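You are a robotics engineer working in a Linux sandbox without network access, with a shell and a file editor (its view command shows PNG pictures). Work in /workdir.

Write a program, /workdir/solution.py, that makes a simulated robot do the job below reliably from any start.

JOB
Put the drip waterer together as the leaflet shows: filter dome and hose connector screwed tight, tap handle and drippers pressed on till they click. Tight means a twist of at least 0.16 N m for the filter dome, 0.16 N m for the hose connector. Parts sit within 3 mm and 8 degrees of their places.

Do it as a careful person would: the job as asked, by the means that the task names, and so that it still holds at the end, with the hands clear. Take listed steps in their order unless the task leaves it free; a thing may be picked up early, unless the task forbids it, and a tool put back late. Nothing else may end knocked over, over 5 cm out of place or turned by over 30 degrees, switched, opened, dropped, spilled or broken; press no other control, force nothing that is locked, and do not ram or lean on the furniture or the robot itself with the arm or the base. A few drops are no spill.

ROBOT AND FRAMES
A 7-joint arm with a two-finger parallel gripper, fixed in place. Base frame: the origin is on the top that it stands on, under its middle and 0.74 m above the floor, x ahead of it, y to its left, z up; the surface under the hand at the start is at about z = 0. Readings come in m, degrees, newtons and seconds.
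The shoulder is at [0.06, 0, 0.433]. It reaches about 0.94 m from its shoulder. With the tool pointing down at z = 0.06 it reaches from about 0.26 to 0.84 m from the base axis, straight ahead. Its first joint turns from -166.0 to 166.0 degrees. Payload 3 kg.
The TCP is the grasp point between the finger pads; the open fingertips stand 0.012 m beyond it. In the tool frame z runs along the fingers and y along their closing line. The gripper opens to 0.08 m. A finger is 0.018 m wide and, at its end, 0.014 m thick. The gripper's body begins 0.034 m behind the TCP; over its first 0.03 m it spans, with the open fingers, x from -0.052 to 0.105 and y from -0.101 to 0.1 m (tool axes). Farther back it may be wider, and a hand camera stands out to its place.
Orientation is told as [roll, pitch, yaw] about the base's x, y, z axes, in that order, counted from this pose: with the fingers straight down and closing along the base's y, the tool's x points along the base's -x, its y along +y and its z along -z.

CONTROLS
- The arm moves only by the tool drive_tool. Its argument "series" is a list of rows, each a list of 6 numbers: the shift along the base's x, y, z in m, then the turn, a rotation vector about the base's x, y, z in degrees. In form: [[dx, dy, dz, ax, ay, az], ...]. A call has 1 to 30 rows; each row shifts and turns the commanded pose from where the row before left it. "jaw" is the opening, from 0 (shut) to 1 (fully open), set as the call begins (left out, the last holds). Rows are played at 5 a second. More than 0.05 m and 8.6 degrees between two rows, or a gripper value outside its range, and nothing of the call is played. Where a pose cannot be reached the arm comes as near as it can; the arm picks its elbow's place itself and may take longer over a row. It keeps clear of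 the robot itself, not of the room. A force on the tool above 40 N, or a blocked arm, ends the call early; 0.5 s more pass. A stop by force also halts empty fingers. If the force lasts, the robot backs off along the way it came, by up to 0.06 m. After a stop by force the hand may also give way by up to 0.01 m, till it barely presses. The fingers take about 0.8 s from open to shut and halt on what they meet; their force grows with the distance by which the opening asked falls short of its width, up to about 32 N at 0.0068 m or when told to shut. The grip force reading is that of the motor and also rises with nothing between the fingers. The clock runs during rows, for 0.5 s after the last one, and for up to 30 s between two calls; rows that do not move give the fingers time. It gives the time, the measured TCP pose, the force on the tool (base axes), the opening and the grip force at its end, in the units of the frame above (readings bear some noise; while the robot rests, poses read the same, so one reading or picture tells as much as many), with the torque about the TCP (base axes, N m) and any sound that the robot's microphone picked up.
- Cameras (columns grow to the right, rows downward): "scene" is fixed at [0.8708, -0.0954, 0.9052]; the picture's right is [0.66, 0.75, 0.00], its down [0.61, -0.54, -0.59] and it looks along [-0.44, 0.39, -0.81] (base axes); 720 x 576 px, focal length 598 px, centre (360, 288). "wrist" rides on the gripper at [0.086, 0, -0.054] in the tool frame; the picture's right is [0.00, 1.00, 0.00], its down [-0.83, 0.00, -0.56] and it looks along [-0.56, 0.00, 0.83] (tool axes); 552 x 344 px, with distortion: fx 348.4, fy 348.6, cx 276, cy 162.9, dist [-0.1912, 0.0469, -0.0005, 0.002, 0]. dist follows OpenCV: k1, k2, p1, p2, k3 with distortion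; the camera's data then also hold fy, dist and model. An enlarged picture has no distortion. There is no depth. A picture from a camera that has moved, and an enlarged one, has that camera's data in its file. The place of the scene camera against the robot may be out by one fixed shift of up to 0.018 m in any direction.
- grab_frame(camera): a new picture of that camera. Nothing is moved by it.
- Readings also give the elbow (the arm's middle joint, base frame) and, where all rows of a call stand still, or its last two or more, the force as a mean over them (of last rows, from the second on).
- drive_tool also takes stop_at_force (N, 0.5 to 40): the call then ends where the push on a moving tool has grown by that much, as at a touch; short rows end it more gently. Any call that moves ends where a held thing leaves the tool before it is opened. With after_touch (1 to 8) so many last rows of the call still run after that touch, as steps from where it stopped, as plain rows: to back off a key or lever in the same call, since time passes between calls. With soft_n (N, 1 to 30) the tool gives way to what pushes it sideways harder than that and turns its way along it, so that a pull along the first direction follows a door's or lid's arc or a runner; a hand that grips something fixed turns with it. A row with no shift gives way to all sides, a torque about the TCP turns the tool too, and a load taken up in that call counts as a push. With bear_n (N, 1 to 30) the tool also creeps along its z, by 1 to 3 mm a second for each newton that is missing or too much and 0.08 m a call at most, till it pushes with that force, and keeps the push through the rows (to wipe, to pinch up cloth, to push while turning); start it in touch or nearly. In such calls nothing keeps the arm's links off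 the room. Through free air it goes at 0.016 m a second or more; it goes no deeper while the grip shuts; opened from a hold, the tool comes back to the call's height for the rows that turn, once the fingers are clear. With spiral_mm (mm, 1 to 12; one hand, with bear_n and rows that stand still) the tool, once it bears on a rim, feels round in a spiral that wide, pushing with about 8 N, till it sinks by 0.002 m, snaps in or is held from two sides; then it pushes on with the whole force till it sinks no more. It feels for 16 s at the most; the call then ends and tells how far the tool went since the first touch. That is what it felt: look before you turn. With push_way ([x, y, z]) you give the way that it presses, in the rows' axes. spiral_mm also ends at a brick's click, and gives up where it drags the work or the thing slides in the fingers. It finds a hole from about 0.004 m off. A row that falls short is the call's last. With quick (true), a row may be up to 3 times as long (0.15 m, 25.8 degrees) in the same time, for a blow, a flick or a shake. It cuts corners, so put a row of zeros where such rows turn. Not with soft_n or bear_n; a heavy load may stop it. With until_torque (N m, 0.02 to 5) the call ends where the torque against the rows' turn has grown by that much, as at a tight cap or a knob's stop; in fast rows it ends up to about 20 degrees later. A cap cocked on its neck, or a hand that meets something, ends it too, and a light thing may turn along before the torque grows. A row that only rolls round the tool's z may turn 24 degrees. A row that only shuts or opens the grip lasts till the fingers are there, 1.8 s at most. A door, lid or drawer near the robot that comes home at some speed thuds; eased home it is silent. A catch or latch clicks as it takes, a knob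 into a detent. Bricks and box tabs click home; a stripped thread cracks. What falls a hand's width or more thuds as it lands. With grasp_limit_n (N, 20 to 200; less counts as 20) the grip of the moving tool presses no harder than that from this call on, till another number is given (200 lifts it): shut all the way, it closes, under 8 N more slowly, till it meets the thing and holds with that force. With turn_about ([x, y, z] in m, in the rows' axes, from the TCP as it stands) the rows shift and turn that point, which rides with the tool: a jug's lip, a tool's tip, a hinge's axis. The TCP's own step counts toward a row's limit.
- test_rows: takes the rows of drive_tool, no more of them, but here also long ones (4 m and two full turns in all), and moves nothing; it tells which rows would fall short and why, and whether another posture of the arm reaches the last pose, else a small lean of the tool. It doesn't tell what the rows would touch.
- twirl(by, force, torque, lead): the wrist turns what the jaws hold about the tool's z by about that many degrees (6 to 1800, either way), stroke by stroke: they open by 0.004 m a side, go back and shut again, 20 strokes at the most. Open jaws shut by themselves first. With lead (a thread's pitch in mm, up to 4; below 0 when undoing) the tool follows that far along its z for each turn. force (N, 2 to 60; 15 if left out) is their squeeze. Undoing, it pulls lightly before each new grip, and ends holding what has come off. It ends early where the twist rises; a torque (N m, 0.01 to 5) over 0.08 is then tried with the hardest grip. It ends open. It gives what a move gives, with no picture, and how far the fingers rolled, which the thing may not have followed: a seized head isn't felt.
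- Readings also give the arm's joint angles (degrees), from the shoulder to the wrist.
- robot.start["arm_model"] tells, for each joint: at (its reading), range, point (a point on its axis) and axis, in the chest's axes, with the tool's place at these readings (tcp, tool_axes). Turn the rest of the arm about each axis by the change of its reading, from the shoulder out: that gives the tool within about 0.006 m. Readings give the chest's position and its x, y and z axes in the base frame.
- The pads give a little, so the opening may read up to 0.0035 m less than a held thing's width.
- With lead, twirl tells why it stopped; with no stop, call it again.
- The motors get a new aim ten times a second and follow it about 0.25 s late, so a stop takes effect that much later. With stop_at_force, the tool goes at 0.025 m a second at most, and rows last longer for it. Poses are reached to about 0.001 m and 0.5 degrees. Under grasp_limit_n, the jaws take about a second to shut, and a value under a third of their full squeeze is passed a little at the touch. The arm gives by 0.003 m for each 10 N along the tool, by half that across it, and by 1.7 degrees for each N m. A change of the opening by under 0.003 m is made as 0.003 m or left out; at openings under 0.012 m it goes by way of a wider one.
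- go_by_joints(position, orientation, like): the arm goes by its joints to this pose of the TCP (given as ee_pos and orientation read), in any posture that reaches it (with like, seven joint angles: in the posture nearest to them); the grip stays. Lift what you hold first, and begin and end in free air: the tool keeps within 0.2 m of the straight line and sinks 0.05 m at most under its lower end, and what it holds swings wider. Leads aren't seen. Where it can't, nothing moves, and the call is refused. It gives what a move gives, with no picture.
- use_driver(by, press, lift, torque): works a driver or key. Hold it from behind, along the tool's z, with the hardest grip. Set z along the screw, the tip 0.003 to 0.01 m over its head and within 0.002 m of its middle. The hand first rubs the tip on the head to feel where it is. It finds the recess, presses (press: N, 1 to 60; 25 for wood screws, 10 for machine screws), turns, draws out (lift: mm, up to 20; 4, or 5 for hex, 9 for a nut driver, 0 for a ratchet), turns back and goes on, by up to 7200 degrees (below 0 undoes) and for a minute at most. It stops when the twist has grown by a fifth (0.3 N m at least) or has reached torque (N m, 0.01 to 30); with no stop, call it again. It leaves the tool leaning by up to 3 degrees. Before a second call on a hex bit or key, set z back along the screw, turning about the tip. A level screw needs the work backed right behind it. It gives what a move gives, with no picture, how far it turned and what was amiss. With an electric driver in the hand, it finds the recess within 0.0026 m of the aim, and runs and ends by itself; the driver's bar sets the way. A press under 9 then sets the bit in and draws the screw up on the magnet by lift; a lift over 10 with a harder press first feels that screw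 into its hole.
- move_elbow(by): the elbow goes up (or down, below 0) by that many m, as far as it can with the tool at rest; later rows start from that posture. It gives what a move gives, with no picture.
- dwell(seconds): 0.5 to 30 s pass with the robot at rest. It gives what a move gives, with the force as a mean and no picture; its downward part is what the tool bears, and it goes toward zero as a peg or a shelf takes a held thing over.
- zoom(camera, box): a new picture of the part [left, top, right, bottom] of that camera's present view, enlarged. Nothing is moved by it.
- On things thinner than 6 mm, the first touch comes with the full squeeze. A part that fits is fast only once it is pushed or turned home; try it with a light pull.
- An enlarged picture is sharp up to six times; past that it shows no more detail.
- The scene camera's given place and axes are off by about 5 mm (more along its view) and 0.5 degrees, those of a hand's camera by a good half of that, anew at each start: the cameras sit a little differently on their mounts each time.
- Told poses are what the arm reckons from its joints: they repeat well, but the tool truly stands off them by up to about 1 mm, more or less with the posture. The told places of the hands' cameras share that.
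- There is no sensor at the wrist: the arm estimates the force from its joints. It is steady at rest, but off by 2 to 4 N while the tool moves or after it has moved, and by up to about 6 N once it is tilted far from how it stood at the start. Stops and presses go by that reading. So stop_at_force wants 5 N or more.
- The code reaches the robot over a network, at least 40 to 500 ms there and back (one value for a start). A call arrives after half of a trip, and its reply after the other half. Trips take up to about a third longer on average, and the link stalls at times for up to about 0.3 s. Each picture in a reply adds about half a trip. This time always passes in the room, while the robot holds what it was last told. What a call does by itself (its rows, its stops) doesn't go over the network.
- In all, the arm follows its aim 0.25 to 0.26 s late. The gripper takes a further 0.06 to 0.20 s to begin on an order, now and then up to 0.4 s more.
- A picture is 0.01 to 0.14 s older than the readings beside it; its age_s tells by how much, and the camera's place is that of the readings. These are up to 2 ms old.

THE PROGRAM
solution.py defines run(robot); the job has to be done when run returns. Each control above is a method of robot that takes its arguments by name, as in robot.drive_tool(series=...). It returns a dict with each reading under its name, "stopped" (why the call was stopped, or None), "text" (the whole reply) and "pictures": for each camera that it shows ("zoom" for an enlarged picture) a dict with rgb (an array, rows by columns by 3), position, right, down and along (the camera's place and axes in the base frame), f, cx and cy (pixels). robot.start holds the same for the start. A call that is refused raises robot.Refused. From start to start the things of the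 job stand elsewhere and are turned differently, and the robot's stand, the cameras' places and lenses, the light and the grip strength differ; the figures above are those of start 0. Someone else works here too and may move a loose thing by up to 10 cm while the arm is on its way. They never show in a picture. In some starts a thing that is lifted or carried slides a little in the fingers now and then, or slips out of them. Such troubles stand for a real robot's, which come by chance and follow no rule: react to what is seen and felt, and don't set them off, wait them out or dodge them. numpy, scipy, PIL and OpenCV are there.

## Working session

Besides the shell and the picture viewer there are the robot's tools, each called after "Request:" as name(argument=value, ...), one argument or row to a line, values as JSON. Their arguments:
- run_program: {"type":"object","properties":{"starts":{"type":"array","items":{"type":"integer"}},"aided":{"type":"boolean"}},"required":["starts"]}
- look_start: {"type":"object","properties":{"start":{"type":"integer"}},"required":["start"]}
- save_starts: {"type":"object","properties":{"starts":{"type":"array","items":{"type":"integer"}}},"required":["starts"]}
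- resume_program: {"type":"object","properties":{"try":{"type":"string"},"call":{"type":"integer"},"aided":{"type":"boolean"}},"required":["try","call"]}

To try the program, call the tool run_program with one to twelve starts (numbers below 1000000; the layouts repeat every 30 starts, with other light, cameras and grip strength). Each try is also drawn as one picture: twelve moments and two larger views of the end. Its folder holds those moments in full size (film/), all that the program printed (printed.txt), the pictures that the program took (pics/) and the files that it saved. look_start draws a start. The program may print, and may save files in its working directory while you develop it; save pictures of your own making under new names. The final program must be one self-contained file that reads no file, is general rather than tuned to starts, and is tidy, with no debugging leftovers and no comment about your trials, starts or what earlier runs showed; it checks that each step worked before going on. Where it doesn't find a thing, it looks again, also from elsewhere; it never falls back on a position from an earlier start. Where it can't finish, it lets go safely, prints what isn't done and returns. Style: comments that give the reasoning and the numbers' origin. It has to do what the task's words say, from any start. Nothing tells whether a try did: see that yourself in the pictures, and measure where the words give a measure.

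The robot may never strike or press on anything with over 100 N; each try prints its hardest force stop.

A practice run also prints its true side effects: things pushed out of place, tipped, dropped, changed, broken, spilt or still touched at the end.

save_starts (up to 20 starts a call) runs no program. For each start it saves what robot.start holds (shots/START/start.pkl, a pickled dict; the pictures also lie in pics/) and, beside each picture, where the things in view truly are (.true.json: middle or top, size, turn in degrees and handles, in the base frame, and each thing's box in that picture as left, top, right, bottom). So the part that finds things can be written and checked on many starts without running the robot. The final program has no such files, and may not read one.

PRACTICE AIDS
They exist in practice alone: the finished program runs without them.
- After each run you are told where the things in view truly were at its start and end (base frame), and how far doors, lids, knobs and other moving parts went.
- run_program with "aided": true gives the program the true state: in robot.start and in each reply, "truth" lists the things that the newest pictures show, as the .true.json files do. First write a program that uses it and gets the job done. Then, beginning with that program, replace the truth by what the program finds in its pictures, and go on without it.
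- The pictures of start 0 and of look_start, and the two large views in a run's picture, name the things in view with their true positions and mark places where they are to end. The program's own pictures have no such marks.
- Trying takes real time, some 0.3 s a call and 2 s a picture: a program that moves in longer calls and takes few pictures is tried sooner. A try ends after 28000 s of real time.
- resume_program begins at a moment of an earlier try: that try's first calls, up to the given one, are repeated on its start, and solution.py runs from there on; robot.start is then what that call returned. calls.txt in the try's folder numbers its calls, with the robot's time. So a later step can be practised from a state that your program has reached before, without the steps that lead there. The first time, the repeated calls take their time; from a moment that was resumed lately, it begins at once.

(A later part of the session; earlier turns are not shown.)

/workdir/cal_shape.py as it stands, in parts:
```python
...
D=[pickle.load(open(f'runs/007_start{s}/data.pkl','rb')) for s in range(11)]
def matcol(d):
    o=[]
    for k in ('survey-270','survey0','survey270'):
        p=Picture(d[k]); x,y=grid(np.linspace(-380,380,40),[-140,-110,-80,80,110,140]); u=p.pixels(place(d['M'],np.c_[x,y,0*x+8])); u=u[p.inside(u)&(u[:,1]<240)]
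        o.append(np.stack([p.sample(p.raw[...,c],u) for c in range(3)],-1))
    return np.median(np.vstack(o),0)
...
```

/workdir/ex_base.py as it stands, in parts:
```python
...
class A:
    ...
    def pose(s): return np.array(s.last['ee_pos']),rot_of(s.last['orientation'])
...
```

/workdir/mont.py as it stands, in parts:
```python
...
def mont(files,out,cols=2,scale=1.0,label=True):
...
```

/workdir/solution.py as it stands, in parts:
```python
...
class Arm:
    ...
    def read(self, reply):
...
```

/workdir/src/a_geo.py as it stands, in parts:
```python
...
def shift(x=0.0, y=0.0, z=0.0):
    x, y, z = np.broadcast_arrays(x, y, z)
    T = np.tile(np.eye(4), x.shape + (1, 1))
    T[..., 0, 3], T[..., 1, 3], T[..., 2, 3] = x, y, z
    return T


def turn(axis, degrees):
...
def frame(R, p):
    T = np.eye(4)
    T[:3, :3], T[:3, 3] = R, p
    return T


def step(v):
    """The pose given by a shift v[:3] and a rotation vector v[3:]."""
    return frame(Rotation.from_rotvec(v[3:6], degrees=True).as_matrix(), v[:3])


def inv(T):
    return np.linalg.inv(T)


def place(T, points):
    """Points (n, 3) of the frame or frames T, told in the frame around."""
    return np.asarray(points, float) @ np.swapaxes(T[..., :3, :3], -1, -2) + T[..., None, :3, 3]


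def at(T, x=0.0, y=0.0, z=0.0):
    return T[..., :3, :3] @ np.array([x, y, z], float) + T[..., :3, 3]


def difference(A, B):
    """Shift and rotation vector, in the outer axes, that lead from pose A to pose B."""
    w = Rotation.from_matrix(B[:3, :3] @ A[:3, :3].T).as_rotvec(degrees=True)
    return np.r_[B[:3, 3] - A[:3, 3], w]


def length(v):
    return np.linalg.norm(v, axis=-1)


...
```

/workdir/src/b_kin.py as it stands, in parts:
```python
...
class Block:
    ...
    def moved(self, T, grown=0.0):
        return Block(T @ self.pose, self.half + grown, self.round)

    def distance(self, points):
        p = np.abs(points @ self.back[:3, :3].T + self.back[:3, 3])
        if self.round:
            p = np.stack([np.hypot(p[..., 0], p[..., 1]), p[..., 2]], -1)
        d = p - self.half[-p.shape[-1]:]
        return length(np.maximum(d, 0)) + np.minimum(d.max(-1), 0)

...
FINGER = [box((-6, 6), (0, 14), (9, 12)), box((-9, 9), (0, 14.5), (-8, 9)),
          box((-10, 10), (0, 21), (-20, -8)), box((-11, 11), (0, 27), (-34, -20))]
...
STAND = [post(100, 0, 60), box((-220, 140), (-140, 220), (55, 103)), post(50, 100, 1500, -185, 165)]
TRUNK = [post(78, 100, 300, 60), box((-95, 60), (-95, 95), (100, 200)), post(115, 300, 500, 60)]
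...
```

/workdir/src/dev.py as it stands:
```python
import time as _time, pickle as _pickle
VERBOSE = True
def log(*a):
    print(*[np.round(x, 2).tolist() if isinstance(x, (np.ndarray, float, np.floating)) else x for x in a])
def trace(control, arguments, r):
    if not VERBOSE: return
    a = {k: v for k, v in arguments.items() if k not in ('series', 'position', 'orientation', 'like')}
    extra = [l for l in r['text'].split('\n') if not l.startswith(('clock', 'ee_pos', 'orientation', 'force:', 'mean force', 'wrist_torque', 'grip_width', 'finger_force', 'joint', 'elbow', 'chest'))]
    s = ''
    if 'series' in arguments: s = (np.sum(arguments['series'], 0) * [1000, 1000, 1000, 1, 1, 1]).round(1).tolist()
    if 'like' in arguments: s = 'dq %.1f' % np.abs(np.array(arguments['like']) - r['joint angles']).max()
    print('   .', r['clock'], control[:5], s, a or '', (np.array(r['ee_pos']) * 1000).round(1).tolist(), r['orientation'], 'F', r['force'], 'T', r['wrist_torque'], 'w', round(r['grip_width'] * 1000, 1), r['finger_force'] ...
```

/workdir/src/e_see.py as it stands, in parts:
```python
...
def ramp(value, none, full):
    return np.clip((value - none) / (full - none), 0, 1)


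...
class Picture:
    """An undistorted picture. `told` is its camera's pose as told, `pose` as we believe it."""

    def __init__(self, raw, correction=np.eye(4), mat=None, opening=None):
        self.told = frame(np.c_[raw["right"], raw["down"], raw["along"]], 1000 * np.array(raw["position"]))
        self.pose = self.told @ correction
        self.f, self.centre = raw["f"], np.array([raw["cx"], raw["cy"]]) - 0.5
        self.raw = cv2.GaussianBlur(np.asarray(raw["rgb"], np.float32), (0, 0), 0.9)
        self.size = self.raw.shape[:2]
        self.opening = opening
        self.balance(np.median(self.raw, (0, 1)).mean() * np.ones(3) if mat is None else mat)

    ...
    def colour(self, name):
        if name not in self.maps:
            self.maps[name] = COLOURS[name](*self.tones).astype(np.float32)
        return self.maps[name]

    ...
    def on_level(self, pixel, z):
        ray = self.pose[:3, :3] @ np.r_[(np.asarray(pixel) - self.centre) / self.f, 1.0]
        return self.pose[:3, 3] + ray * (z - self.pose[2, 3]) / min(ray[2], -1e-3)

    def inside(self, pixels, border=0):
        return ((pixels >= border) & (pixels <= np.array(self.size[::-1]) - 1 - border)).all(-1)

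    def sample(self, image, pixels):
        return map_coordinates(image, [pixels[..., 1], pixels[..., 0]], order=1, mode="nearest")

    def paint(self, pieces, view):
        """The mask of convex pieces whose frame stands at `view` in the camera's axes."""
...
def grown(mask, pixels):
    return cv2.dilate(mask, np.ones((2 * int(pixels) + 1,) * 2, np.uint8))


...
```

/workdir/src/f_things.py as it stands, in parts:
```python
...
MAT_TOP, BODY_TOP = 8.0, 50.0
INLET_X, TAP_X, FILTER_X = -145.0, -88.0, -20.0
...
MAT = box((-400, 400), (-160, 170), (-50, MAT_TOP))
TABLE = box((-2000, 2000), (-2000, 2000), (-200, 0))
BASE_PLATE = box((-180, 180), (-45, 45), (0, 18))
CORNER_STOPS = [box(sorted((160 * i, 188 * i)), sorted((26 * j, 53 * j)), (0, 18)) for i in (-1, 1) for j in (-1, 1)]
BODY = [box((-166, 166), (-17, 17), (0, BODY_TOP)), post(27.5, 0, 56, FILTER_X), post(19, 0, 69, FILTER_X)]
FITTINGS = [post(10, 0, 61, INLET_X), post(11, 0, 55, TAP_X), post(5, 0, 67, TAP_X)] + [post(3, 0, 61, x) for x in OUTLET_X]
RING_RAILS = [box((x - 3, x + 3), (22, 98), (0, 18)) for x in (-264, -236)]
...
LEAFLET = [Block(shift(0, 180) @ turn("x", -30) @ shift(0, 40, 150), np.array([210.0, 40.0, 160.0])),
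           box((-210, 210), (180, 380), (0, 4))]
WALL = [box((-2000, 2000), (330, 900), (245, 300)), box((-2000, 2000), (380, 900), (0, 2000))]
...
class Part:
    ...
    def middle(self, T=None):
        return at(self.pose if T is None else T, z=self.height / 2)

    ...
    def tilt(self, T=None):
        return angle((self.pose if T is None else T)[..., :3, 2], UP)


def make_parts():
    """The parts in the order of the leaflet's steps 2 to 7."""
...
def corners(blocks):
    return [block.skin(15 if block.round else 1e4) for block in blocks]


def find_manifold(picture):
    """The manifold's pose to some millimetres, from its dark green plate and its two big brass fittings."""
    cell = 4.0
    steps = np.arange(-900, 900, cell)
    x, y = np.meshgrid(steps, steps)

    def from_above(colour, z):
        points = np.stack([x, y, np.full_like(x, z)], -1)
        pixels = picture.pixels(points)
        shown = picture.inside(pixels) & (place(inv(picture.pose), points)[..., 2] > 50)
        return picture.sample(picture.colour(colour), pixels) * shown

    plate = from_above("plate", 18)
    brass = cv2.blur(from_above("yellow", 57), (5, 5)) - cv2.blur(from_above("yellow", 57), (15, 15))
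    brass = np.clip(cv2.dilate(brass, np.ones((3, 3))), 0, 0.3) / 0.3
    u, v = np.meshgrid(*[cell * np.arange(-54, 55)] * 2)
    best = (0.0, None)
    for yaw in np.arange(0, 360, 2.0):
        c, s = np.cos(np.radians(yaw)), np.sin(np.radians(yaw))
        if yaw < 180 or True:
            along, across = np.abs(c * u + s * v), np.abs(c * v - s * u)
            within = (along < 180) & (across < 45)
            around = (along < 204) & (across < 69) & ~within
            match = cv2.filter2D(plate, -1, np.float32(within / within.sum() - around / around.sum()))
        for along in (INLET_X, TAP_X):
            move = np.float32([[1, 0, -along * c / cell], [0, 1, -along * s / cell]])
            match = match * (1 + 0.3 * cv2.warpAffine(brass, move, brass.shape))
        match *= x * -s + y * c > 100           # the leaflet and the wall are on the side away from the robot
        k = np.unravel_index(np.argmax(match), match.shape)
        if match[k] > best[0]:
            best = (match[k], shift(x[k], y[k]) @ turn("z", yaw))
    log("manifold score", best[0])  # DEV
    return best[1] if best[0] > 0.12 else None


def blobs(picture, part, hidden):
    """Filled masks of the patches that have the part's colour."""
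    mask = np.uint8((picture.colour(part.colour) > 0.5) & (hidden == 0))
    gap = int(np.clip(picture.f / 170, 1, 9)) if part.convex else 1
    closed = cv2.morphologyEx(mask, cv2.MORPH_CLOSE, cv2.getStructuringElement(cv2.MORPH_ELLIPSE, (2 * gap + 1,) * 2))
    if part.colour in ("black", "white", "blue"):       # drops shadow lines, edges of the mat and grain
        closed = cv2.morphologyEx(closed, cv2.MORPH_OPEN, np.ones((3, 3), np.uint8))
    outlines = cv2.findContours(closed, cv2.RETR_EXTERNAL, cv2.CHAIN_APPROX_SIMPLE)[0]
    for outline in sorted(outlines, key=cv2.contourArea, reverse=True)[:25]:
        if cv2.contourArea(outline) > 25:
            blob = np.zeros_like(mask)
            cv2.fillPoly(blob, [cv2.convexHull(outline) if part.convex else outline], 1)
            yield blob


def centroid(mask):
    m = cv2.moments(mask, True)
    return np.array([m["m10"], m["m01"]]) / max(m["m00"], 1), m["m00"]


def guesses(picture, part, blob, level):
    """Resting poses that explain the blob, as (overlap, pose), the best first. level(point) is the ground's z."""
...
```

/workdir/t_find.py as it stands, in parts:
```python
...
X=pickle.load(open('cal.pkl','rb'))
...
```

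```bash
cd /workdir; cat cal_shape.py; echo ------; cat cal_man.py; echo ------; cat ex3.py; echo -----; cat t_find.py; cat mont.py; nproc
```

```text
import pickle,sys
exec(open('src/a_geo.py').read()+open('src/dev.py').read()+open('src/b_kin.py').read()+open('src/e_see.py').read())
from mont import mont
D=[pickle.load(open(f'runs/007_start{s}/data.pkl','rb')) for s in range(11)]
def matcol(d):
    o=[]
    for k in ('survey-270','survey0','survey270'):
        p=Picture(d[k]); x,y=grid(np.linspace(-380,380,40),[-140,-110,-80,80,110,140]); u=p.pixels(place(d['M'],np.c_[x,y,0*x+8])); u=u[p.inside(u)&(u[:,1]<240)]
        o.append(np.stack([p.sample(p.raw[...,c],u) for c in range(3)],-1))
    return np.median(np.vstack(o),0)
def draw(sights,x,up=1):
    im=cv2.resize(np.clip(sights[0].picture.raw,0,255).astype(np.uint8)[:,:,::-1],None,fx=up,fy=up,interpolation=cv2.INTER_CUBIC)
    for s in sights:
        pts,n=s.outline(x)
        for u in s.picture.lens(place(s.view(x),pts)): cv2.circle(im,tuple(np.rint((u+.5)*up-.5).astype(int)),1 if up>1 else 0,(255,0,255),-1)
    return im
def shapefit(make,p0,sights_x,iters=4):
    pass
------
exec(open('cal_shape.py').read())
P0=dict(zb=50,xi=-145,ri=10,zci=59.5,xt=-88,rh=10.8,zh=55,s=3.3,zs=67,xf=-20,rb=12.5,zf=69,x1=46,pitch=35,rs=2.9,zt=57.5,zst=61,rst=1.85)
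def make(p):
    b=[place(shift(p['xi']),lathe((p['ri'],p['zb']),(p['ri'],p['zci']),(8.6,p['zci']+1.5))),place(shift(p['xt'])@turn('z',30),lathe((p['rh'],p['zb']),(p['rh'],p['zh']),sides=6)),place(shift(p['xt']),brick(p['s'],p['s'],p['zh'],p['zs']))]
    b+=[place(shift(p['x1']+k*p['pitch']),lathe((p['rs'],p['zb']),(p['rs'],p['zt']),(p['rst'],p['zst']),sides=16)) for k in range(4)]
    return b,[place(shift(p['xf']),lathe((p['rb'],p['zf'])))]
CAM=frame(np.array([[0,1,0],[-.8278,0,-.5611],[-.5611,0,.8278]]).T,[86,0,-54])
def fingers(p):
    return grown(p.paint([f.skin(100)*[1,s,1]+[0,40*s,0] for f in FINGER for s in(1,-1)],inv(CAM)),12)
def sdf(pix,e):
    h=cv2.convexHull(pix.astype(np.float32),returnPoints=False)[:,0];a=pix[h];n=unit((np.roll(a,-1,0)-a)[:,::-1]*[1,-1])
    return np.max(e@n.T-np.sum(a*n,1),1)
p=dict(P0);X={}
PIC={s:[Picture(d[f'cal{i}'],mat=matcol(d)) for i in range(6)] for s,d in enumerate(D)}
for it in range(6):
    brass,bore=make(p);obs=[]
    for s,d in enumerate(D):
        S=[]
        for i,pic in enumerate(PIC[s]):
            v=lambda x,pic=pic,i=i,d=d:inv(pic.told@step(x[:6]))@shift(*x[10+3*i:13+3*i])@d['M']@shift(*x[6:9])@turn('z',x[9])
            h=fingers(pic);S+=[Sight(pic,brass,'yellow',v,h),Sight(pic,bore,'dark',v,h)]
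        x,sd=fit(S,[3,3,3,.35,.35,.35,.6,.6,.4,.3]+[.4]*18,7 if it==0 else 2,X.get(s));X[s]=x
        if it==5: log(s,x[:6],x[6:10],np.abs(x[10:]).max(),sd[:6],[round(q.support,2) for q in S if q.count>20])
        if s==1: mont([draw(S[2*i:2*i+2],x) for i in range(6)],'v/a.png',3)
        for k,q in enumerate(S):
            pts,n,e,w,mm=q.edges(x,1.5);obs.append((k%2,q.picture,q.view(x),e[w>.5],mm))
    keys=list(p)
    def res(v):
        m=make(dict(zip(keys,v)));o=[]
        for k,pic,V,e,mm in obs:
            if len(e): o.append(np.min([sdf(pic.lens(place(V,c)),e) for c in m[k]],0)*mm)
        return np.concatenate(o)
    r=least_squares(res,[p[k] for k in keys],loss='cauchy',f_scale=.3,diff_step=1e-4,max_nfev=8);p=dict(zip(keys,r.x))
    print({k:round(float(v),2) for k,v in p.items()},np.median(np.abs(r.fun)))
pickle.dump(X,open('cal.pkl','wb'))
------
def room_blocks(M):
    return [b.moved(M) for b in (box((-2000,2000),(-2000,2000),(-100,8)),box((-185,185),(-50,50),(0,70)),Block(shift(0,258+43,134-25)@turn('x',60),np.array([215,160,50.])),box((-2000,2000),(330,1000),(240,300)),box((-2000,2000),(380,1000),(0,2000)))]
CAM=frame(np.array([[0,1,0],[-.8278,0,-.5611],[-.5611,0,.8278]]).T,[86,0,-54])
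def view(a,blocks,P,dist,size,azs,els,rolls,tag,out):
    az,el,roll=grid(azs,els,rolls)
    T=shift(*P)@turn('z',az)@turn('y',-90-el)@turn('z',roll-90)@shift(z=-dist)@inv(CAM)
    tilt=angle(T[:,:3,2],-UP)
    ok=(tilt<50)&(hand_clearance(T,a.opening,blocks+STAND+TRUNK)>20)
    ok&=clearance(np.linspace(at(T@CAM),P,12).swapaxes(0,1),STAND+TRUNK)>10
    best=(None,np.inf)
    for t,ti in zip(T[ok],tilt[ok]):
        q,c=a.best_posture(t,blocks); c+=ti/40
        if c<best[1]: best=(q,c)
    if best[0] is None: print('no view',tag); return
    try: a.travel(best[0],blocks)
    except Trouble as e: print(tag,e); return
    a.wait()
    w=min(552,348.4*size/dist);h=w*344/552
    r=a.robot.zoom(camera='wrist',box=[int(276-w/2),int(max(0,163-h/2)),int(276+w/2),int(min(344,163+h/2))])
    out[tag]=r['pictures']['zoom']
def run(robot):
    global VERBOSE; VERBOSE=False
    a=Arm(robot); out={'start':robot.start['pictures'],'tool':a.pose}
    tr={t['name']:t for t in robot.start['truth']}
    k=[t for t in (tr.get('drip manifold'),tr.get('watering board')) if t][0]
    M=shift(*(np.array(k['centre'][:2])*1000))@turn('z',k['yaw']); B=room_blocks(M); y=k['yaw']
    for x in (-270,0,270):
        view(a,B,at(M,x,-40,10),380,2000,y+np.array([-120,-90,-60]),[90,78,66],[0,180,20,-20],f'survey{x}',out)
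        tr.update({t['name']:t for t in robot.dwell(seconds=.5).get('truth',[])})
    for i,(x,az) in enumerate(((-105,-90),(-105,-160),(-10,-20),(95,-30),(95,-150),(-10,-120))):
        view(a,B,at(M,x,0,55),170,170,y+az+np.array([-20,0,20]),[56,70],[0],f'cal{i}',out)
    for n,t in tr.items():
        if n.split()[1] in('manifold','board','leaflet'): continue
        view(a,B+[post(30,0,70,*(np.array(u['centre'][:2])*1000)) for m,u in tr.items() if m.split()[1] in('dome','cartridge')],np.array(t['centre'])*1000,190,170,np.arange(0,360,30),[56,70,40],[0],n,out)
    out['truth']=tr; out['M']=M
    _pickle.dump(out,open('data.pkl','wb'))
    print(list(out))
-----
exec(open('cal_shape.py').read()+open('src/f_things.py').read())
import time
X=pickle.load(open('cal.pkl','rb'))
if __name__=='__main__':
  for s in range(12):
    st=pickle.load(open(f'shots/{s}/start.pkl','rb')); t=time.time()
    M=find_manifold(Picture(st['pictures']['scene']))
    if s<11:
        d=D[s];log(s,difference(d['M'],M)[[0,1,5]],time.time()-t)
        M=find_manifold(Picture(d['survey0']));log('   wrist',difference(d['M'],M)[[0,1,5]])
    else: log(M[:2,3],heading(M[:2,0]))
import sys,cv2,numpy as np
def mont(files,out,cols=2,scale=1.0,label=True):
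    ims=[cv2.imread(f) if isinstance(f,str) else f for f in files]
    ims=[cv2.resize(i,None,fx=scale,fy=scale,interpolation=cv2.INTER_AREA if scale<1 else cv2.INTER_CUBIC) for i in ims]
    h=max(i.shape[0] for i in ims);w=max(i.shape[1] for i in ims)
    rows=(len(ims)+cols-1)//cols
    M=np.zeros((rows*h,cols*w,3),np.uint8)
    for k,i in enumerate(ims):
        M[k//cols*h:k//cols*h+i.shape[0],k%cols*w:k%cols*w+i.shape[1]]=i
        if label and isinstance(files[k],str):
            t='/'.join(files[k].split('/')[-3:]).replace('pics/','').replace('.png','')
            cv2.putText(M,t,(k%cols*w+3,k//cols*h+12),cv2.FONT_HERSHEY_SIMPLEX,0.4,(0,255,255),1)
    cv2.imwrite(out,M)
if __name__=='__main__':
    mont(sys.argv[4:],sys.argv[1],int(sys.argv[2]),float(sys.argv[3]))
2
```

View /workdir/start0/pics/000_scene.png

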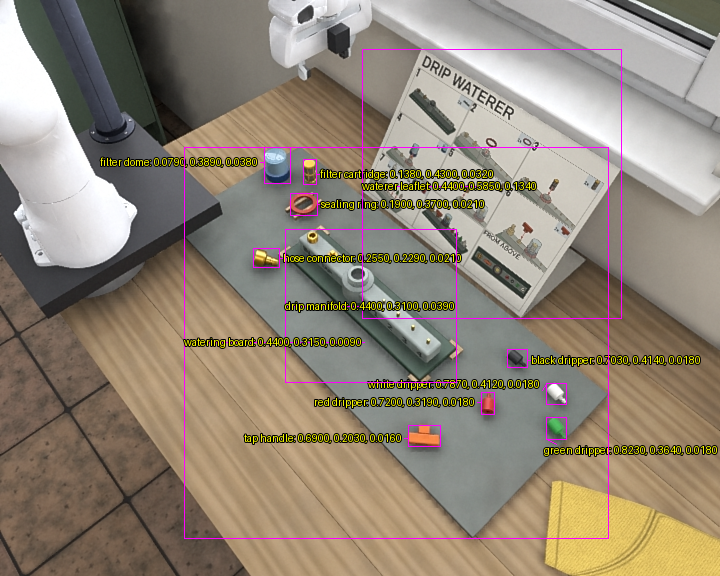

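```bash
cd /workdir; python -c "
exec(open('cal_shape.py').read())
for s in (0,1):
  for k,t in D[s]['truth'].items(): print(k,t)
"; cat tr.py; python tr.py 1 6 7 8 9; ls v | head -100; cat solution.py | tail -5
```

```text
sealing ring {'name': 'sealing ring', 'centre': [0.19, 0.37, 0.021], 'size': [0.054, 0.054, 0.005], 'yaw': 0.0, 'tilt': 0, 'foot_top_z': [0.018, 0.023]}
filter cartridge {'name': 'filter cartridge', 'centre': [0.138, 0.43, 0.032], 'size': [0.024, 0.024, 0.048], 'yaw': 65.0, 'tilt': 0, 'foot_top_z': [0.008, 0.056]}
filter dome {'name': 'filter dome', 'centre': [0.079, 0.389, 0.038], 'size': [0.051, 0.051, 0.059], 'yaw': -7.0, 'tilt': 0, 'foot_top_z': [0.008, 0.067]}
hose connector {'name': 'hose connector', 'centre': [0.255, 0.229, 0.021], 'size': [0.032, 0.032, 0.043], 'yaw': 42.0, 'tilt': 109, 'foot_top_z': [-0.001, 0.043]}
tap handle {'name': 'tap handle', 'centre': [0.69, 0.203, 0.016], 'size': [0.048, 0.016, 0.028], 'yaw': 43.0, 'tilt': 97, 'foot_top_z': [0.006, 0.025]}
red dripper {'name': 'red dripper', 'centre': [0.72, 0.319, 0.018], 'size': [0.019, 0.019, 0.033], 'yaw': 126.0, 'tilt': 90, 'foot_top_z': [0.008, 0.027]}
black dripper {'name': 'black dripper', 'centre': [0.703, 0.414, 0.018], 'size': [0.019, 0.019, 0.033], 'yaw': 0.0, 'tilt': 90, 'foot_top_z': [0.008, 0.027]}
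green dripper {'name': 'green dripper', 'centre': [0.823, 0.364, 0.018], 'size': [0.019, 0.019, 0.033], 'yaw': -11.0, 'tilt': 90, 'foot_top_z': [0.008, 0.027]}
white dripper {'name': 'white dripper', 'centre': [0.787, 0.412, 0.018], 'size': [0.019, 0.019, 0.033], 'yaw': -9.0, 'tilt': 90, 'foot_top_z': [0.008, 0.027]}
waterer leaflet {'name': 'waterer leaflet', 'centre': [0.44, 0.585, 0.134], 'size': [0.42, 0.193, 0.265], 'yaw': 0.0, 'tilt': 1, 'foot_top_z': [0.0, 0.268]}
drip manifold {'name': 'drip manifold', 'centre': [0.44, 0.31, 0.039], 'size': [0.36, 0.09, 0.061], 'yaw': 0.0, 'tilt': 0, 'foot_top_z': [0.008, 0.069]}
watering board {'name': 'watering board', 'centre': [0.44, 0.315, 0.009], 'size': [0.8, 0.33, 0.018], 'yaw': 0.0, 'tilt': 0, 'foot_top_z': [0.0, 0.018]}
sealing ring {'name': 'sealing ring', 'centre': [0.552, 0.028, 0.021], 'size': [0.054, 0.054, 0.005], 'yaw': -135.0, 'tilt': 0, 'foot_top_z': [0.018, 0.023]}
filter cartridge {'name': 'filter cartridge', 'centre': [0.628, 0.163, 0.032], 'size': [0.024, 0.024, 0.048], 'yaw': -125.0, 'tilt': 0, 'foot_top_z': [0.008, 0.056]}
filter dome {'name': 'filter dome', 'centre': [0.611, 0.099, 0.038], 'size': [0.051, 0.051, 0.059], 'yaw': -56.0, 'tilt': 0, 'foot_top_z': [0.008, 0.067]}
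hose connector {'name': 'hose connector', 'centre': [0.296, 0.063, 0.021], 'size': [0.032, 0.032, 0.043], 'yaw': -103.0, 'tilt': 109, 'foot_top_z': [-0.001, 0.043]}
tap handle {'name': 'tap handle', 'centre': [0.402, 0.123, 0.016], 'size': [0.048, 0.016, 0.028], 'yaw': 109.0, 'tilt': 97, 'foot_top_z': [0.006, 0.025]}
red dripper {'name': 'red dripper', 'centre': [0.15, -0.308, 0.018], 'size': [0.019, 0.019, 0.033], 'yaw': -56.0, 'tilt': 87, 'foot_top_z': [0.004, 0.031]}
black dripper {'name': 'black dripper', 'centre': [0.075, -0.382, 0.017], 'size': [0.019, 0.019, 0.033], 'yaw': -108.0, 'tilt': 88, 'foot_top_z': [0.004, 0.031]}
green dripper {'name': 'green dripper', 'centre': [0.407, -0.233, 0.018], 'size': [0.019, 0.019, 0.033], 'yaw': 156.0, 'tilt': 87, 'foot_top_z': [0.004, 0.031]}
white dripper {'name': 'white dripper', 'centre': [0.126, -0.417, 0.017], 'size': [0.019, 0.019, 0.033], 'yaw': -104.0, 'tilt': 88, 'foot_top_z': [0.004, 0.031]}
drip manifold {'name': 'drip manifold', 'centre': [0.332, -0.106, 0.039], 'size': [0.36, 0.09, 0.061], 'yaw': -135.0, 'tilt': 0, 'foot_top_z': [0.008, 0.069]}
waterer leaflet {'name': 'waterer leaflet', 'centre': [0.527, -0.301, 0.134], 'size': [0.42, 0.193, 0.265], 'yaw': -135.0, 'tilt': 1, 'foot_top_z': [0.0, 0.268]}
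watering board {'name': 'watering board', 'centre': [0.336, -0.11, 0.009], 'size': [0.8, 0.33, 0.018], 'yaw': -135.0, 'tilt': 0, 'foot_top_z': [0.0, 0.018]}
import json,pickle,sys,numpy as np
for s in map(int,sys.argv[1:]):
    st=pickle.load(open(f'shots/{s}/start.pkl','rb'))
    T={t['name']:t for c in('wrist','scene') for t in json.load(open(f'shots/{s}/pics/000_{c}.true.json'))['things']}
    m=T['drip manifold'];a=np.radians(m['yaw']);R=np.array([[np.cos(a),np.sin(a)],[-np.sin(a),np.cos(a)]])
    p=st['pictures']['scene']
    print(s,'ee',st['ee_pos'],st['orientation'],'j',st['joint angles'],'cam',p['position'],round(p['f']),'wf',st['pictures']['wrist']['f'])
    print('  manifold',m['centre'],m['yaw'],'base in mf',(R@-np.array(m['centre'][:2])).round(3), 'cam in mf',(R@(p['position'][:2]-np.array(m['centre'][:2]))).round(2))
    o=[]
    for n,t in T.items():
        if n in('drip manifold',):continue
        q=R@(np.array(t['centre'][:2])-m['centre'][:2])
        o.append(f"{n.split()[0] if 'dripper' in n else n.split()[1]}({q[0]*1000:.0f},{q[1]*1000:.0f},{t['centre'][2]*1000:.0f} y{(t['yaw']-m['yaw']+180)%360-180:.0f} t{t['tilt']} r{np.hypot(*t['centre'][:2]):.2f})")
    print('  ',' '.join(o))
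1 ee [0.4817, -0.0582, 0.3021] [0.0, 0.0, 0.0] j [16.7, -9.6, -25.2, 150.1, -6.5, 38.8, -3.1] cam [0.4843 0.6964 0.6678] 770 wf 348.4
  manifold [0.332, -0.106, 0.039] -135.0 base in mf [ 0.16 -0.31] cam in mf [-0.68 -0.46]
   ring(-250,61,21 y0 t0 r0.55) cartridge(-400,19,32 y10 t0 r0.65) dome(-342,52,38 y79 t0 r0.62) connector(-94,-145,21 y32 t109 r0.30) handle(-211,-112,16 y-116 t97 r0.42) red(272,14,18 y79 t87 r0.34) black(377,13,17 y27 t88 r0.39) green(37,143,18 y-69 t87 r0.47) white(366,74,17 y31 t88 r0.44) leaflet(0,276,134 y0 t1 r0.61) board(0,6,9 y0 t0 r0.35)
6 ee [0.341, 0.4112, 0.2983] [0.0, 0.0, 0.0] j [54.5, 2.9, 1.2, 136.7, -0.1, 40.4, 55.7] cam [ 0.8823 -0.037   0.9069] 575 wf 348.4
  manifold [0.44, 0.31, 0.039] 0.0 base in mf [-0.44 -0.31] cam in mf [ 0.44 -0.35]
   ring(-250,60,21 y0 t0 r0.42) cartridge(-396,-8,32 y-36 t0 r0.31) dome(-358,58,38 y127 t0 r0.38) connector(-55,-190,13 y22 t109 r0.40) handle(128,-166,14 y-29 t113 r0.59) red(273,-58,18 y-105 t90 r0.76) black(262,48,18 y82 t90 r0.79) green(281,93,18 y-24 t90 r0.83) white(384,-58,18 y98 t90 r0.86) leaflet(0,276,134 y0 t1 r0.73) board(0,5,9 y0 t0 r0.54)
7 ee [0.5136, 0.2226, 0.3329] [0.0, 0.0, 0.0] j [25.7, 0.4, 0.4, 133.8, 0.0, 45.8, 26.2] cam [0.4964 0.7687 0.5986] 677 wf 348.4
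  manifold [0.403, -0.035, 0.039] -135.0 base in mf [ 0.26 -0.31] cam in mf [-0.63 -0.5 ]
   ring(-250,60,21 y0 t0 r0.63) cartridge(-264,131,32 y14 t0 r0.68) dome(-334,45,38 y140 t0 r0.69) connector(-71,-181,13 y3 t107 r0.36) handle(-238,-163,15 y91 t96 r0.52) red(312,101,18 y179 t87 r0.41) black(378,-49,18 y170 t87 r0.29) green(187,149,18 y-49 t87 r0.46) white(343,18,18 y-160 t87 r0.34) board(0,6,9 y0 t0 r0.41)
8 ee [0.4914, 0.2684, 0.2621] [0.0, 0.0, -0.2] j [31.8, 8.7, 0.1, 135.6, 0.0, 35.7, 32.1] cam [ 1.374  -0.3578  1.3956] 791 wf 348.4
  manifold [0.44, 0.31, 0.039] 0.0 base in mf [-0.44 -0.31] cam in mf [ 0.93 -0.67]
   cartridge(-307,-35,32 y-28 t0 r0.31) dome(-335,102,38 y-31 t0 r0.43) connector(-151,-146,21 y-80 t111 r0.33) handle(65,-167,14 y-83 t99 r0.52) red(364,-61,18 y-89 t90 r0.84) black(229,88,18 y-94 t90 r0.78) green(358,-10,18 y-31 t90 r0.85) white(259,143,18 y-120 t90 r0.83) board(0,5,9 y0 t0 r0.54) leaflet(0,275,134 y0 t1 r0.73)
9 ee [0.4718, 0.3015, 0.3011] [0.0, 0.0, -0.1] j [34.9, 4.4, 1.3, 134.2, -0.2, 41.4, 36.4] cam [ 0.955  -0.2931  0.6232] 791 wf 348.4
  manifold [0.34, 0.31, 0.039] 0.0 base in mf [-0.34 -0.31] cam in mf [ 0.62 -0.6 ]
   ring(-250,60,21 y0 t0 r0.38) cartridge(-228,-2,32 y-25 t0 r0.33) dome(-325,90,38 y174 t0 r0.40) connector(70,-115,21 y-113 t109 r0.45) handle(132,-164,15 y-95 t95 r0.49) red(312,-27,18 y-108 t90 r0.71) black(275,132,18 y-159 t90 r0.76) green(50,145,18 y98 t90 r0.60) white(369,74,18 y98 t90 r0.81) board(0,5,9 y0 t0 r0.46) leaflet(0,275,134 y0 t1 r0.68)
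a.png
b.png
c.png
d.png
        if n.split()[1] in('manifold','board','leaflet'): continue
        view(a,B+[post(30,0,70,*(np.array(u['centre'][:2])*1000)) for m,u in tr.items() if m.split()[1] in('dome','cartridge')],np.array(t['centre'])*1000,190,170,np.arange(0,360,30),[56,70,40],[0],n,out)
    out['truth']=tr; out['M']=M
    _pickle.dump(out,open('data.pkl','wb'))
    print(list(out))
```

```bash
cd /workdir; python - <<'EOF'
import re
s=open('src/f_things.py').read()
i=s.index('def find_manifold'); j=s.index('def blobs')
s=s[:i]+'''def find_manifold(picture):
    """The manifold's pose to some millimetres, from its dark green plate and its two big brass fittings."""
    cell = 5.0
    x, y = np.meshgrid(*[np.arange(-900, 900, cell)] * 2)

    def from_above(colour, z):
        points = np.stack([x, y, np.full_like(x, z)], -1)
        pixels = picture.pixels(points)
        shown = picture.inside(pixels) & (place(inv(picture.pose), points)[..., 2] > 50)
        return picture.sample(picture.colour(colour), pixels) * shown

    plate, brass = from_above("plate", 18), from_above("yellow", 57)
    brass = ramp(cv2.blur(brass, (3, 3)) - cv2.blur(brass, (11, 11)), 0, 0.4)
    brass = cv2.GaussianBlur(cv2.dilate(brass, np.ones((2, 2))), (0, 0), 0.8)
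    u, v = np.meshgrid(*[cell * np.arange(-44, 45)] * 2)
    best = (0.0, None)
    for yaw in np.arange(0, 360, 2.0):
        c, s = np.cos(np.radians(yaw)), np.sin(np.radians(yaw))
        along, across = np.abs(c * u + s * v), np.abs(c * v - s * u)
        within = (along < 180) & (across < 45)
        around = (along < 204) & (across < 69) & ~within
        match = cv2.filter2D(plate, -1, np.float32(within / within.sum() - around / around.sum()))
        for along in (INLET_X, TAP_X):
            move = np.float32([[1, 0, -along * c / cell], [0, 1, -along * s / cell]])
            match = match * (0.2 + 0.8 * cv2.warpAffine(brass, move, brass.shape))
        match *= (y * c - x * s > 100) & (np.hypot(x, y) < 800)       # in reach, and facing the robot
        k = np.unravel_index(np.argmax(match), match.shape)
        if match[k] > best[0]:
            best = (match[k], shift(x[k], y[k]) @ turn("z", yaw))
    log("manifold score", float(best[0]) * 100)  # DEV
    return best[1] if best[0] > 0.02 else None


'''+s[j:]
open('src/f_things.py','w').write(s)
EOF
python t_find.py 2>&1 | paste - - - - 
```

```text
manifold score 31.31	0 [-25.0, 10.0, -2.0] 1.11	manifold score 34.35	   wrist [5.0, -5.0, 0.0]
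manifold score 35.12	1 [3.0, 6.0, -5.0] 1.1	manifold score 33.62	   wrist [-2.0, 6.0, 1.0]
manifold score 32.69	2 [-5.0, -15.0, -0.0] 1.09	manifold score 33.67	   wrist [-20.0, 5.0, -10.0]
manifold score 36.48	3 [15.0, -5.0, -2.0] 1.1	manifold score 39.31	   wrist [5.0, 5.0, -0.0]
manifold score 31.95	4 [20.0, -15.0, -2.0] 1.09	manifold score 23.8	   wrist [0.0, -15.0, -8.0]
manifold score 38.49	5 [-5.0, 5.0, -0.0] 1.1	manifold score 35.4	   wrist [-15.0, 0.0, -8.0]
manifold score 28.56	6 [0.0, -10.0, 0.0] 1.07	manifold score 28.72	   wrist [0.0, 0.0, 2.0]
manifold score 45.38	7 [17.0, 25.0, -3.0] 1.07	manifold score 34.76	   wrist [-3.0, 0.0, 1.0]
manifold score 5.99	8 [-1165.0, -455.0, 158.0] 1.13	manifold score 33.66	   wrist [5.0, -20.0, -10.0]
manifold score 37.23	9 [5.0, -20.0, -2.0] 1.08	manifold score 26.3	   wrist [0.0, -20.0, -10.0]
manifold score 25.09	10 [-9.0, 11.0, -1.0] 1.09	manifold score 36.08	   wrist [1.0, 1.0, -1.0]
manifold score 35.13	[295.0, 345.0] -92.0		
```

```bash
cd /workdir; cat > t1.py <<'EOF'
exec(open('t_find.py').read().split("if __name__")[0])
ims=[]
for p in (Picture(D[8]['start']['scene']),Picture(D[8]['survey0']),Picture(D[2]['survey0'])):
    a=np.clip(p.raw,0,255).astype(np.uint8)[:,:,::-1]
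    b=np.uint8(255*np.dstack([p.colour('black'),p.colour('plate'),p.colour('yellow')]))
    ims+=[a[:350,:720] if 0 else cv2.resize(a,(552,344)),cv2.resize(b,(552,344))]
mont(ims,'v/a.png',2)
EOF
python t1.py
```

```text
(no output)
```

View /workdir/v/a.png

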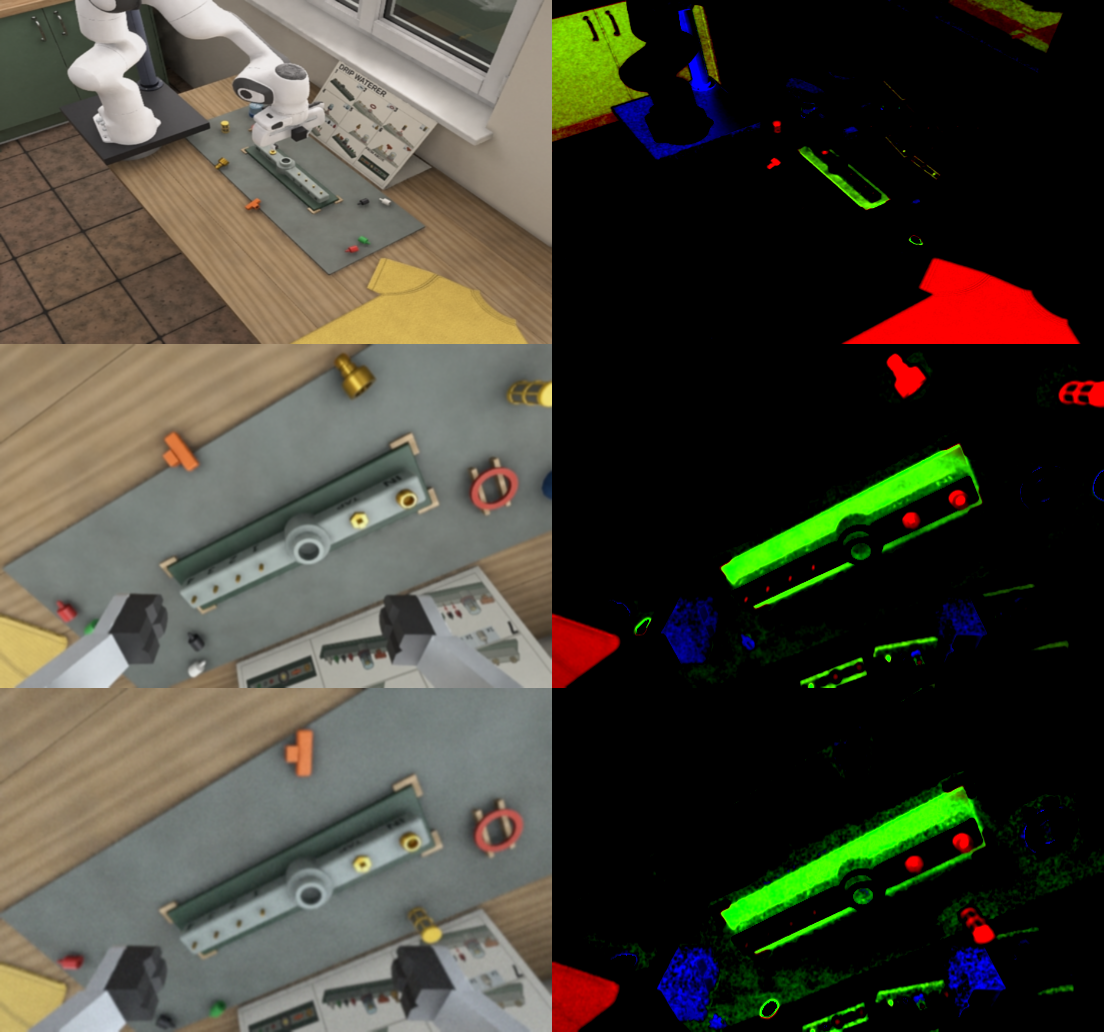

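```bash
cd /workdir; python - <<'EOF'
s=open('src/f_things.py').read()
s=s.replace('''        along, across = np.abs(c * u + s * v), np.abs(c * v - s * u)
        within = (along < 180) & (across < 45)
        around = (along < 204) & (across < 69) & ~within
        match = cv2.filter2D(plate, -1, np.float32(within / within.sum() - around / around.sum()))
''','''        # The body hides the plate's middle, so only the rim counts, against what lies round it.
        outside = np.maximum(np.abs(c * u + s * v) - 180, np.abs(c * v - s * u) - 45)
        rim, around = (outside > -15) & (outside <= 0), (outside > 0) & (outside < 25)
        match = cv2.filter2D(plate, -1, np.float32(rim / rim.sum() - 2 * around / around.sum()))
''').replace("(0.2 + 0.8 * cv2.warpAffine","(0.6 + 0.4 * cv2.warpAffine").replace("np.arange(0, 360, 2.0)","np.arange(0, 360, 1.5)")
open('src/f_things.py','w').write(s)
EOF
python t_find.py 2>&1 | paste - - - - 
cat > t1.py <<'EOF'
exec(open('t_find.py').read().split("if __name__")[0])
for s in range(11):
  for k in ('survey-270','survey270'):
    M=find_manifold(Picture(D[s][k]));log(s,k,difference(D[s]['M'],M)[[0,1,5]] if M is not None else None)
EOF
python t1.py | paste - - - -
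```

```text
manifold score 62.27	0 [-25.0, 15.0, 0.0] 1.48	manifold score 56.39	   wrist [5.0, 0.0, 0.0]
manifold score 45.5	1 [8.0, -4.0, -0.0] 1.44	manifold score 62.05	   wrist [-2.0, 6.0, -0.0]
manifold score 38.23	2 [0.0, -10.0, 1.5] 1.47	manifold score 38.47	   wrist [0.0, 0.0, 1.5]
manifold score 53.62	3 [15.0, -5.0, 1.5] 1.41	manifold score 63.38	   wrist [5.0, 0.0, -1.5]
manifold score 44.84	4 [20.0, -15.0, 0.0] 1.44	manifold score 42.05	   wrist [0.0, 5.0, 0.0]
manifold score 63.63	5 [-5.0, 5.0, 1.5] 1.34	manifold score 39.04	   wrist [5.0, 0.0, 1.5]
manifold score 47.71	6 [-5.0, -5.0, 0.0] 1.4	manifold score 50.94	   wrist [0.0, 0.0, 0.0]
manifold score 43.69	7 [22.0, 20.0, -0.0] 1.39	manifold score 46.71	   wrist [2.0, 0.0, 1.5]
manifold score 24.42	8 [0.0, 5.0, 0.0] 1.38	manifold score 56.76	   wrist [5.0, 0.0, 0.0]
manifold score 43.03	9 [5.0, -20.0, -1.5] 1.46	manifold score 46.68	   wrist [0.0, 0.0, 0.0]
manifold score 32.43	10 [-9.0, 11.0, -0.0] 1.44	manifold score 62.0	   wrist [1.0, 1.0, -0.0]
manifold score 59.41	[300.0, 345.0] -88.5		
manifold score 31.48	0 survey-270 [-5.0, 0.0, 1.5]	manifold score 14.78	0 survey270 [5.0, -5.0, 1.5]
manifold score 33.37	1 survey-270 [-2.0, 6.0, -0.0]	manifold score 13.41	1 survey270 [-2.0, 6.0, 1.5]
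manifold score 45.82	2 survey-270 [0.0, 0.0, -1.5]	manifold score 11.44	2 survey270 [0.0, -5.0, 1.5]
manifold score 56.71	3 survey-270 [0.0, 10.0, 1.5]	manifold score 13.03	3 survey270 [5.0, 5.0, -0.0]
manifold score 49.64	4 survey-270 [5.0, 5.0, 0.0]	manifold score 9.54	4 survey270 [0.0, 5.0, 0.0]
manifold score 26.97	5 survey-270 [0.0, 5.0, -1.5]	manifold score 16.66	5 survey270 [0.0, -5.0, -1.5]
manifold score 39.21	6 survey-270 [-5.0, 0.0, -1.5]	manifold score 13.46	6 survey270 [-5.0, 0.0, 0.0]
manifold score 33.89	7 survey-270 [2.0, 0.0, -0.0]	manifold score 24.36	7 survey270 [-8.0, -5.0, -0.0]
manifold score 51.17	8 survey-270 [0.0, 0.0, 0.0]	manifold score 15.46	8 survey270 [5.0, 0.0, 0.0]
manifold score 57.18	9 survey-270 [-5.0, 0.0, -1.5]	manifold score 11.36	9 survey270 [-5.0, 0.0, 0.0]
manifold score 63.04	10 survey-270 [-4.0, 6.0, -0.0]	manifold score 11.93	10 survey270 [1.0, 1.0, 1.5]
```

```bash
cd /workdir; sed -i 's/return best\[1\] if best\[0\] > 0.02 else None/return best[1] if best[0] > 0.18 else None/' src/f_things.py
cat > src/g_bench.py <<'EOF'
# ---------------------------------------------------------------------------
# What is known of the bench, and finding the parts on it.
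# ---------------------------------------------------------------------------

# The hand's camera in the tool's axes, as the robot's description gives it.
CAMERA = frame(np.array([[0, 1, 0], [-0.8278, 0, -0.5611], [-0.5611, 0, 0.8278]]).T, [86, 0, -54])


class Bench:
    def __init__(self, manifold):
        self.manifold = manifold
        self.parts = make_parts()

    def ground(self, point):
        """The height of what lies under the point: the table, the mat, or the manifold's plate."""
        local = at(inv(self.manifold), *point)
        for block in (BASE_PLATE, MAT):
            if block.distance(np.r_[local[:2], 4.0]) < 0:
                return block.pose[2, 3] + block.half[2]
        return 0.0

    def fixed(self):
        blocks = [TABLE, MAT, BASE_PLATE] + CORNER_STOPS + BODY + FITTINGS + RING_RAILS + LEAFLET + WALL
        return [block.moved(self.manifold) for block in blocks]

    def loose(self, but=None, grown=0.0):
        return [block.moved(part.pose, 0.0 if part.mounted else grown)
                for part in self.parts if part is not but and part.pose is not None for block in part.blocks]

    def obstacles(self, but=None, grown=0.0):
        return self.fixed() + self.loose(but, grown)

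    def seat(self, part):
        return self.manifold @ shift(part.seat[0], 0, part.seat[1])

    def fingers(self, picture):
        """Where the fingers cover the picture."""
        if picture.opening is None:
            return np.zeros(picture.size, np.uint8)
        pieces = [(piece + [0, picture.opening / 2, 0]) * [1, side, 1] for piece in corners(FINGER) for side in (1, -1)]
        return grown(picture.paint(pieces, inv(picture.mount)), picture.f / 90)

    def clutter(self, picture, part):
        """Where the picture shows things that must not be taken for the loose part."""
        view = inv(picture.pose)
        mask = picture.paint(corners(BODY + FITTINGS + LEAFLET), view @ self.manifold) | picture.paint(corners(STAND + TRUNK), view)
        for other in self.parts:
            if other.mounted and other is not part:
                mask |= picture.paint([other.points], view @ other.pose)
        return grown(mask, picture.f / 120) | self.fingers(picture)

    def spot(self, picture, part):
        """Poses that the part may have in the picture, as (overlap, pose), the best first."""
        found, hidden = [], self.clutter(picture, part)
        for blob in blobs(picture, part, hidden):
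            local = at(inv(self.manifold), *picture.on_level(centroid(blob)[0], MAT_TOP + 12))
            if abs(local[0]) < 560 and -400 < local[1] < 330:
                found += guesses(picture, part, blob, self.ground)
        return sorted(found, key=lambda guess: -guess[0])
EOF
python - <<'EOF'
s=open('/workdir/src/e_see.py').read()
s=s.replace('''    def __init__(self, raw, correction=np.eye(4), mat=None, opening=None):''','''    def __init__(self, raw, correction=np.eye(4), mat=None, opening=None, tool=None):''')
s=s.replace('''        self.opening = opening
''','''        self.opening, self.tool = opening, tool
''')
open('/workdir/src/e_see.py','w').write(s)
EOF
sed -i 's/inv(picture.mount)), picture.f \/ 90)/inv(picture.pose) @ picture.tool), picture.f \/ 90)/' src/g_bench.py
cat > t_parts.py <<'EOF'
exec(open('t_find.py').read().split("if __name__")[0]+open('src/g_bench.py').read())
def pic(s,k):
    d=D[s]; p=Picture(d[k],step(X[s][:6]),matcol(d),80); p.tool=p.told@inv(CAMERA); return p
def bench(s): return Bench(D[s]['M']@shift(*X[s][6:9])@turn('z',X[s][9]))
if __name__=='__main__':
  for s in range(11):
    B=bench(s);P=[pic(s,k) for k in('survey-270','survey0','survey270')];t=time.time();o=[]
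    for part in B.parts:
        tr=D[s]['truth'].get(part.name)
        g=sorted(sum([B.spot(p,part) for p in P],[]),key=lambda g:-g[0])
        if not g: o.append(part.name[:8]+' NONE');continue
        c=part.middle(g[0][1]); e=length(c[:2]-1000*np.array(tr['centre'][:2])) if tr else -1
        other=[a for a,T in g if length(part.middle(T)-c)>30]
        o.append(f"{part.name.split()[0 if 'drip' in part.name else 1][:4]} {g[0][0]:.2f}/{(other+[0])[0]:.2f} e{e:.0f} t{part.tilt(g[0][1]):.0f}")
    print(s,' | '.join(o),round(time.time()-t,1))
EOF
python t_parts.py
```

```text
0 ring 0.98/0.24 e4 t0 | cart 0.73/0.52 e232 t180 | dome 0.96/0.00 e1 t0 | conn 0.77/0.55 e2 t109 | hand 0.93/0.00 e0 t97 | red 0.84/0.00 e1 t89 | blac 0.79/0.37 e3 t89 | gree 0.76/0.00 e1 t89 | whit 0.55/0.53 e8 t89 0.4
1 ring 0.97/0.26 e7 t0 | cart 0.81/0.38 e341 t0 | dome 0.97/0.00 e1 t0 | conn 0.81/0.43 e1 t109 | hand 0.92/0.00 e0 t97 | red 0.91/0.47 e1 t89 | blac 0.84/0.00 e2 t89 | gree 0.82/0.00 e1 t89 | whit 0.68/0.35 e1 t89 0.4
2 ring 0.97/0.29 e2 t0 | cart 0.68/0.37 e396 t90 | dome 0.95/0.00 e3 t0 | conn 0.76/0.00 e3 t109 | hand 0.94/0.00 e2 t97 | red 0.87/0.00 e1 t89 | blac 0.82/0.00 e3 t89 | gree 0.73/0.00 e3 t89 | whit 0.72/0.00 e1 t0 0.3
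3 ring 0.97/0.26 e7 t0 | cart 0.68/0.22 e263 t90 | dome 0.95/0.00 e2 t0 | conn 0.74/0.22 e1 t109 | hand 0.87/0.00 e0 t97 | red 0.80/0.00 e10 t89 | blac 0.75/0.00 e1 t89 | gree 0.77/0.00 e1 t89 | whit 0.72/0.62 e2 t89 0.3
4 ring 0.98/0.27 e5 t0 | cart 0.72/0.67 e471 t90 | dome 0.96/0.00 e1 t0 | conn 0.80/0.60 e2 t109 | hand 0.87/0.00 e2 t97 | red 0.82/0.00 e1 t89 | blac 0.81/0.27 e1 t89 | gree 0.76/0.00 e11 t89 | whit 0.77/0.62 e1 t89 0.4
5 ring 0.97/0.29 e7 t0 | cart 0.73/0.41 e294 t90 | dome 0.93/0.00 e5 t94 | conn 0.85/0.45 e1 t109 | hand 0.88/0.00 e1 t180 | red 0.89/0.48 e1 t89 | blac 0.87/0.00 e1 t89 | gree 0.85/0.00 e0 t89 | whit 0.70/0.26 e1 t89 0.4
6 ring 0.98/0.24 e4 t0 | cart 0.85/0.71 e4 t0 | dome 0.96/0.00 e2 t0 | conn 0.81/0.73 e0 t109 | hand 0.90/0.00 e1 t97 | red 0.87/0.00 e1 t89 | blac 0.82/0.37 e6 t0 | gree 0.78/0.00 e2 t89 | whit 0.76/0.62 e4 t89 0.4
7 ring 0.97/0.24 e7 t0 | cart 0.72/0.40 e369 t90 | dome 0.95/0.00 e1 t0 | conn 0.75/0.46 e1 t109 | hand 0.85/0.00 e4 t97 | red 0.85/0.00 e2 t89 | blac 0.74/0.00 e2 t89 | gree 0.35/0.00 e5 t89 | whit 0.92/0.30 e1 t89 0.3
8 ring 0.98/0.31 e6 t0 | cart 0.83/0.71 e2 t180 | dome 0.86/0.00 e5 t0 | conn 0.77/0.70 e2 t109 | hand 0.88/0.00 e4 t97 | red 0.87/0.00 e2 t89 | blac 0.77/0.42 e4 t89 | gree 0.79/0.00 e1 t89 | whit 0.64/0.43 e2 t89 0.4
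9 ring 0.97/0.25 e4 t0 | cart 0.77/0.70 e1 t0 | dome 0.96/0.00 e2 t0 | conn 0.78/0.72 e1 t109 | hand 0.89/0.00 e4 t97 | red 0.88/0.00 e1 t89 | blac 0.82/0.00 e2 t89 | gree 0.55/0.00 e13 t89 | whit 0.65/0.29 e4 t89 0.4
10 ring 0.97/0.26 e7 t0 | cart 0.92/0.85 e1 t0 | dome 0.96/0.00 e2 t0 | conn 0.83/0.70 e1 t109 | hand 0.91/0.00 e1 t97 | red 0.88/0.00 e2 t89 | blac 0.83/0.00 e1 t89 | gree 0.76/0.00 e12 t89 | whit 0.72/0.50 e4 t89 0.4
```

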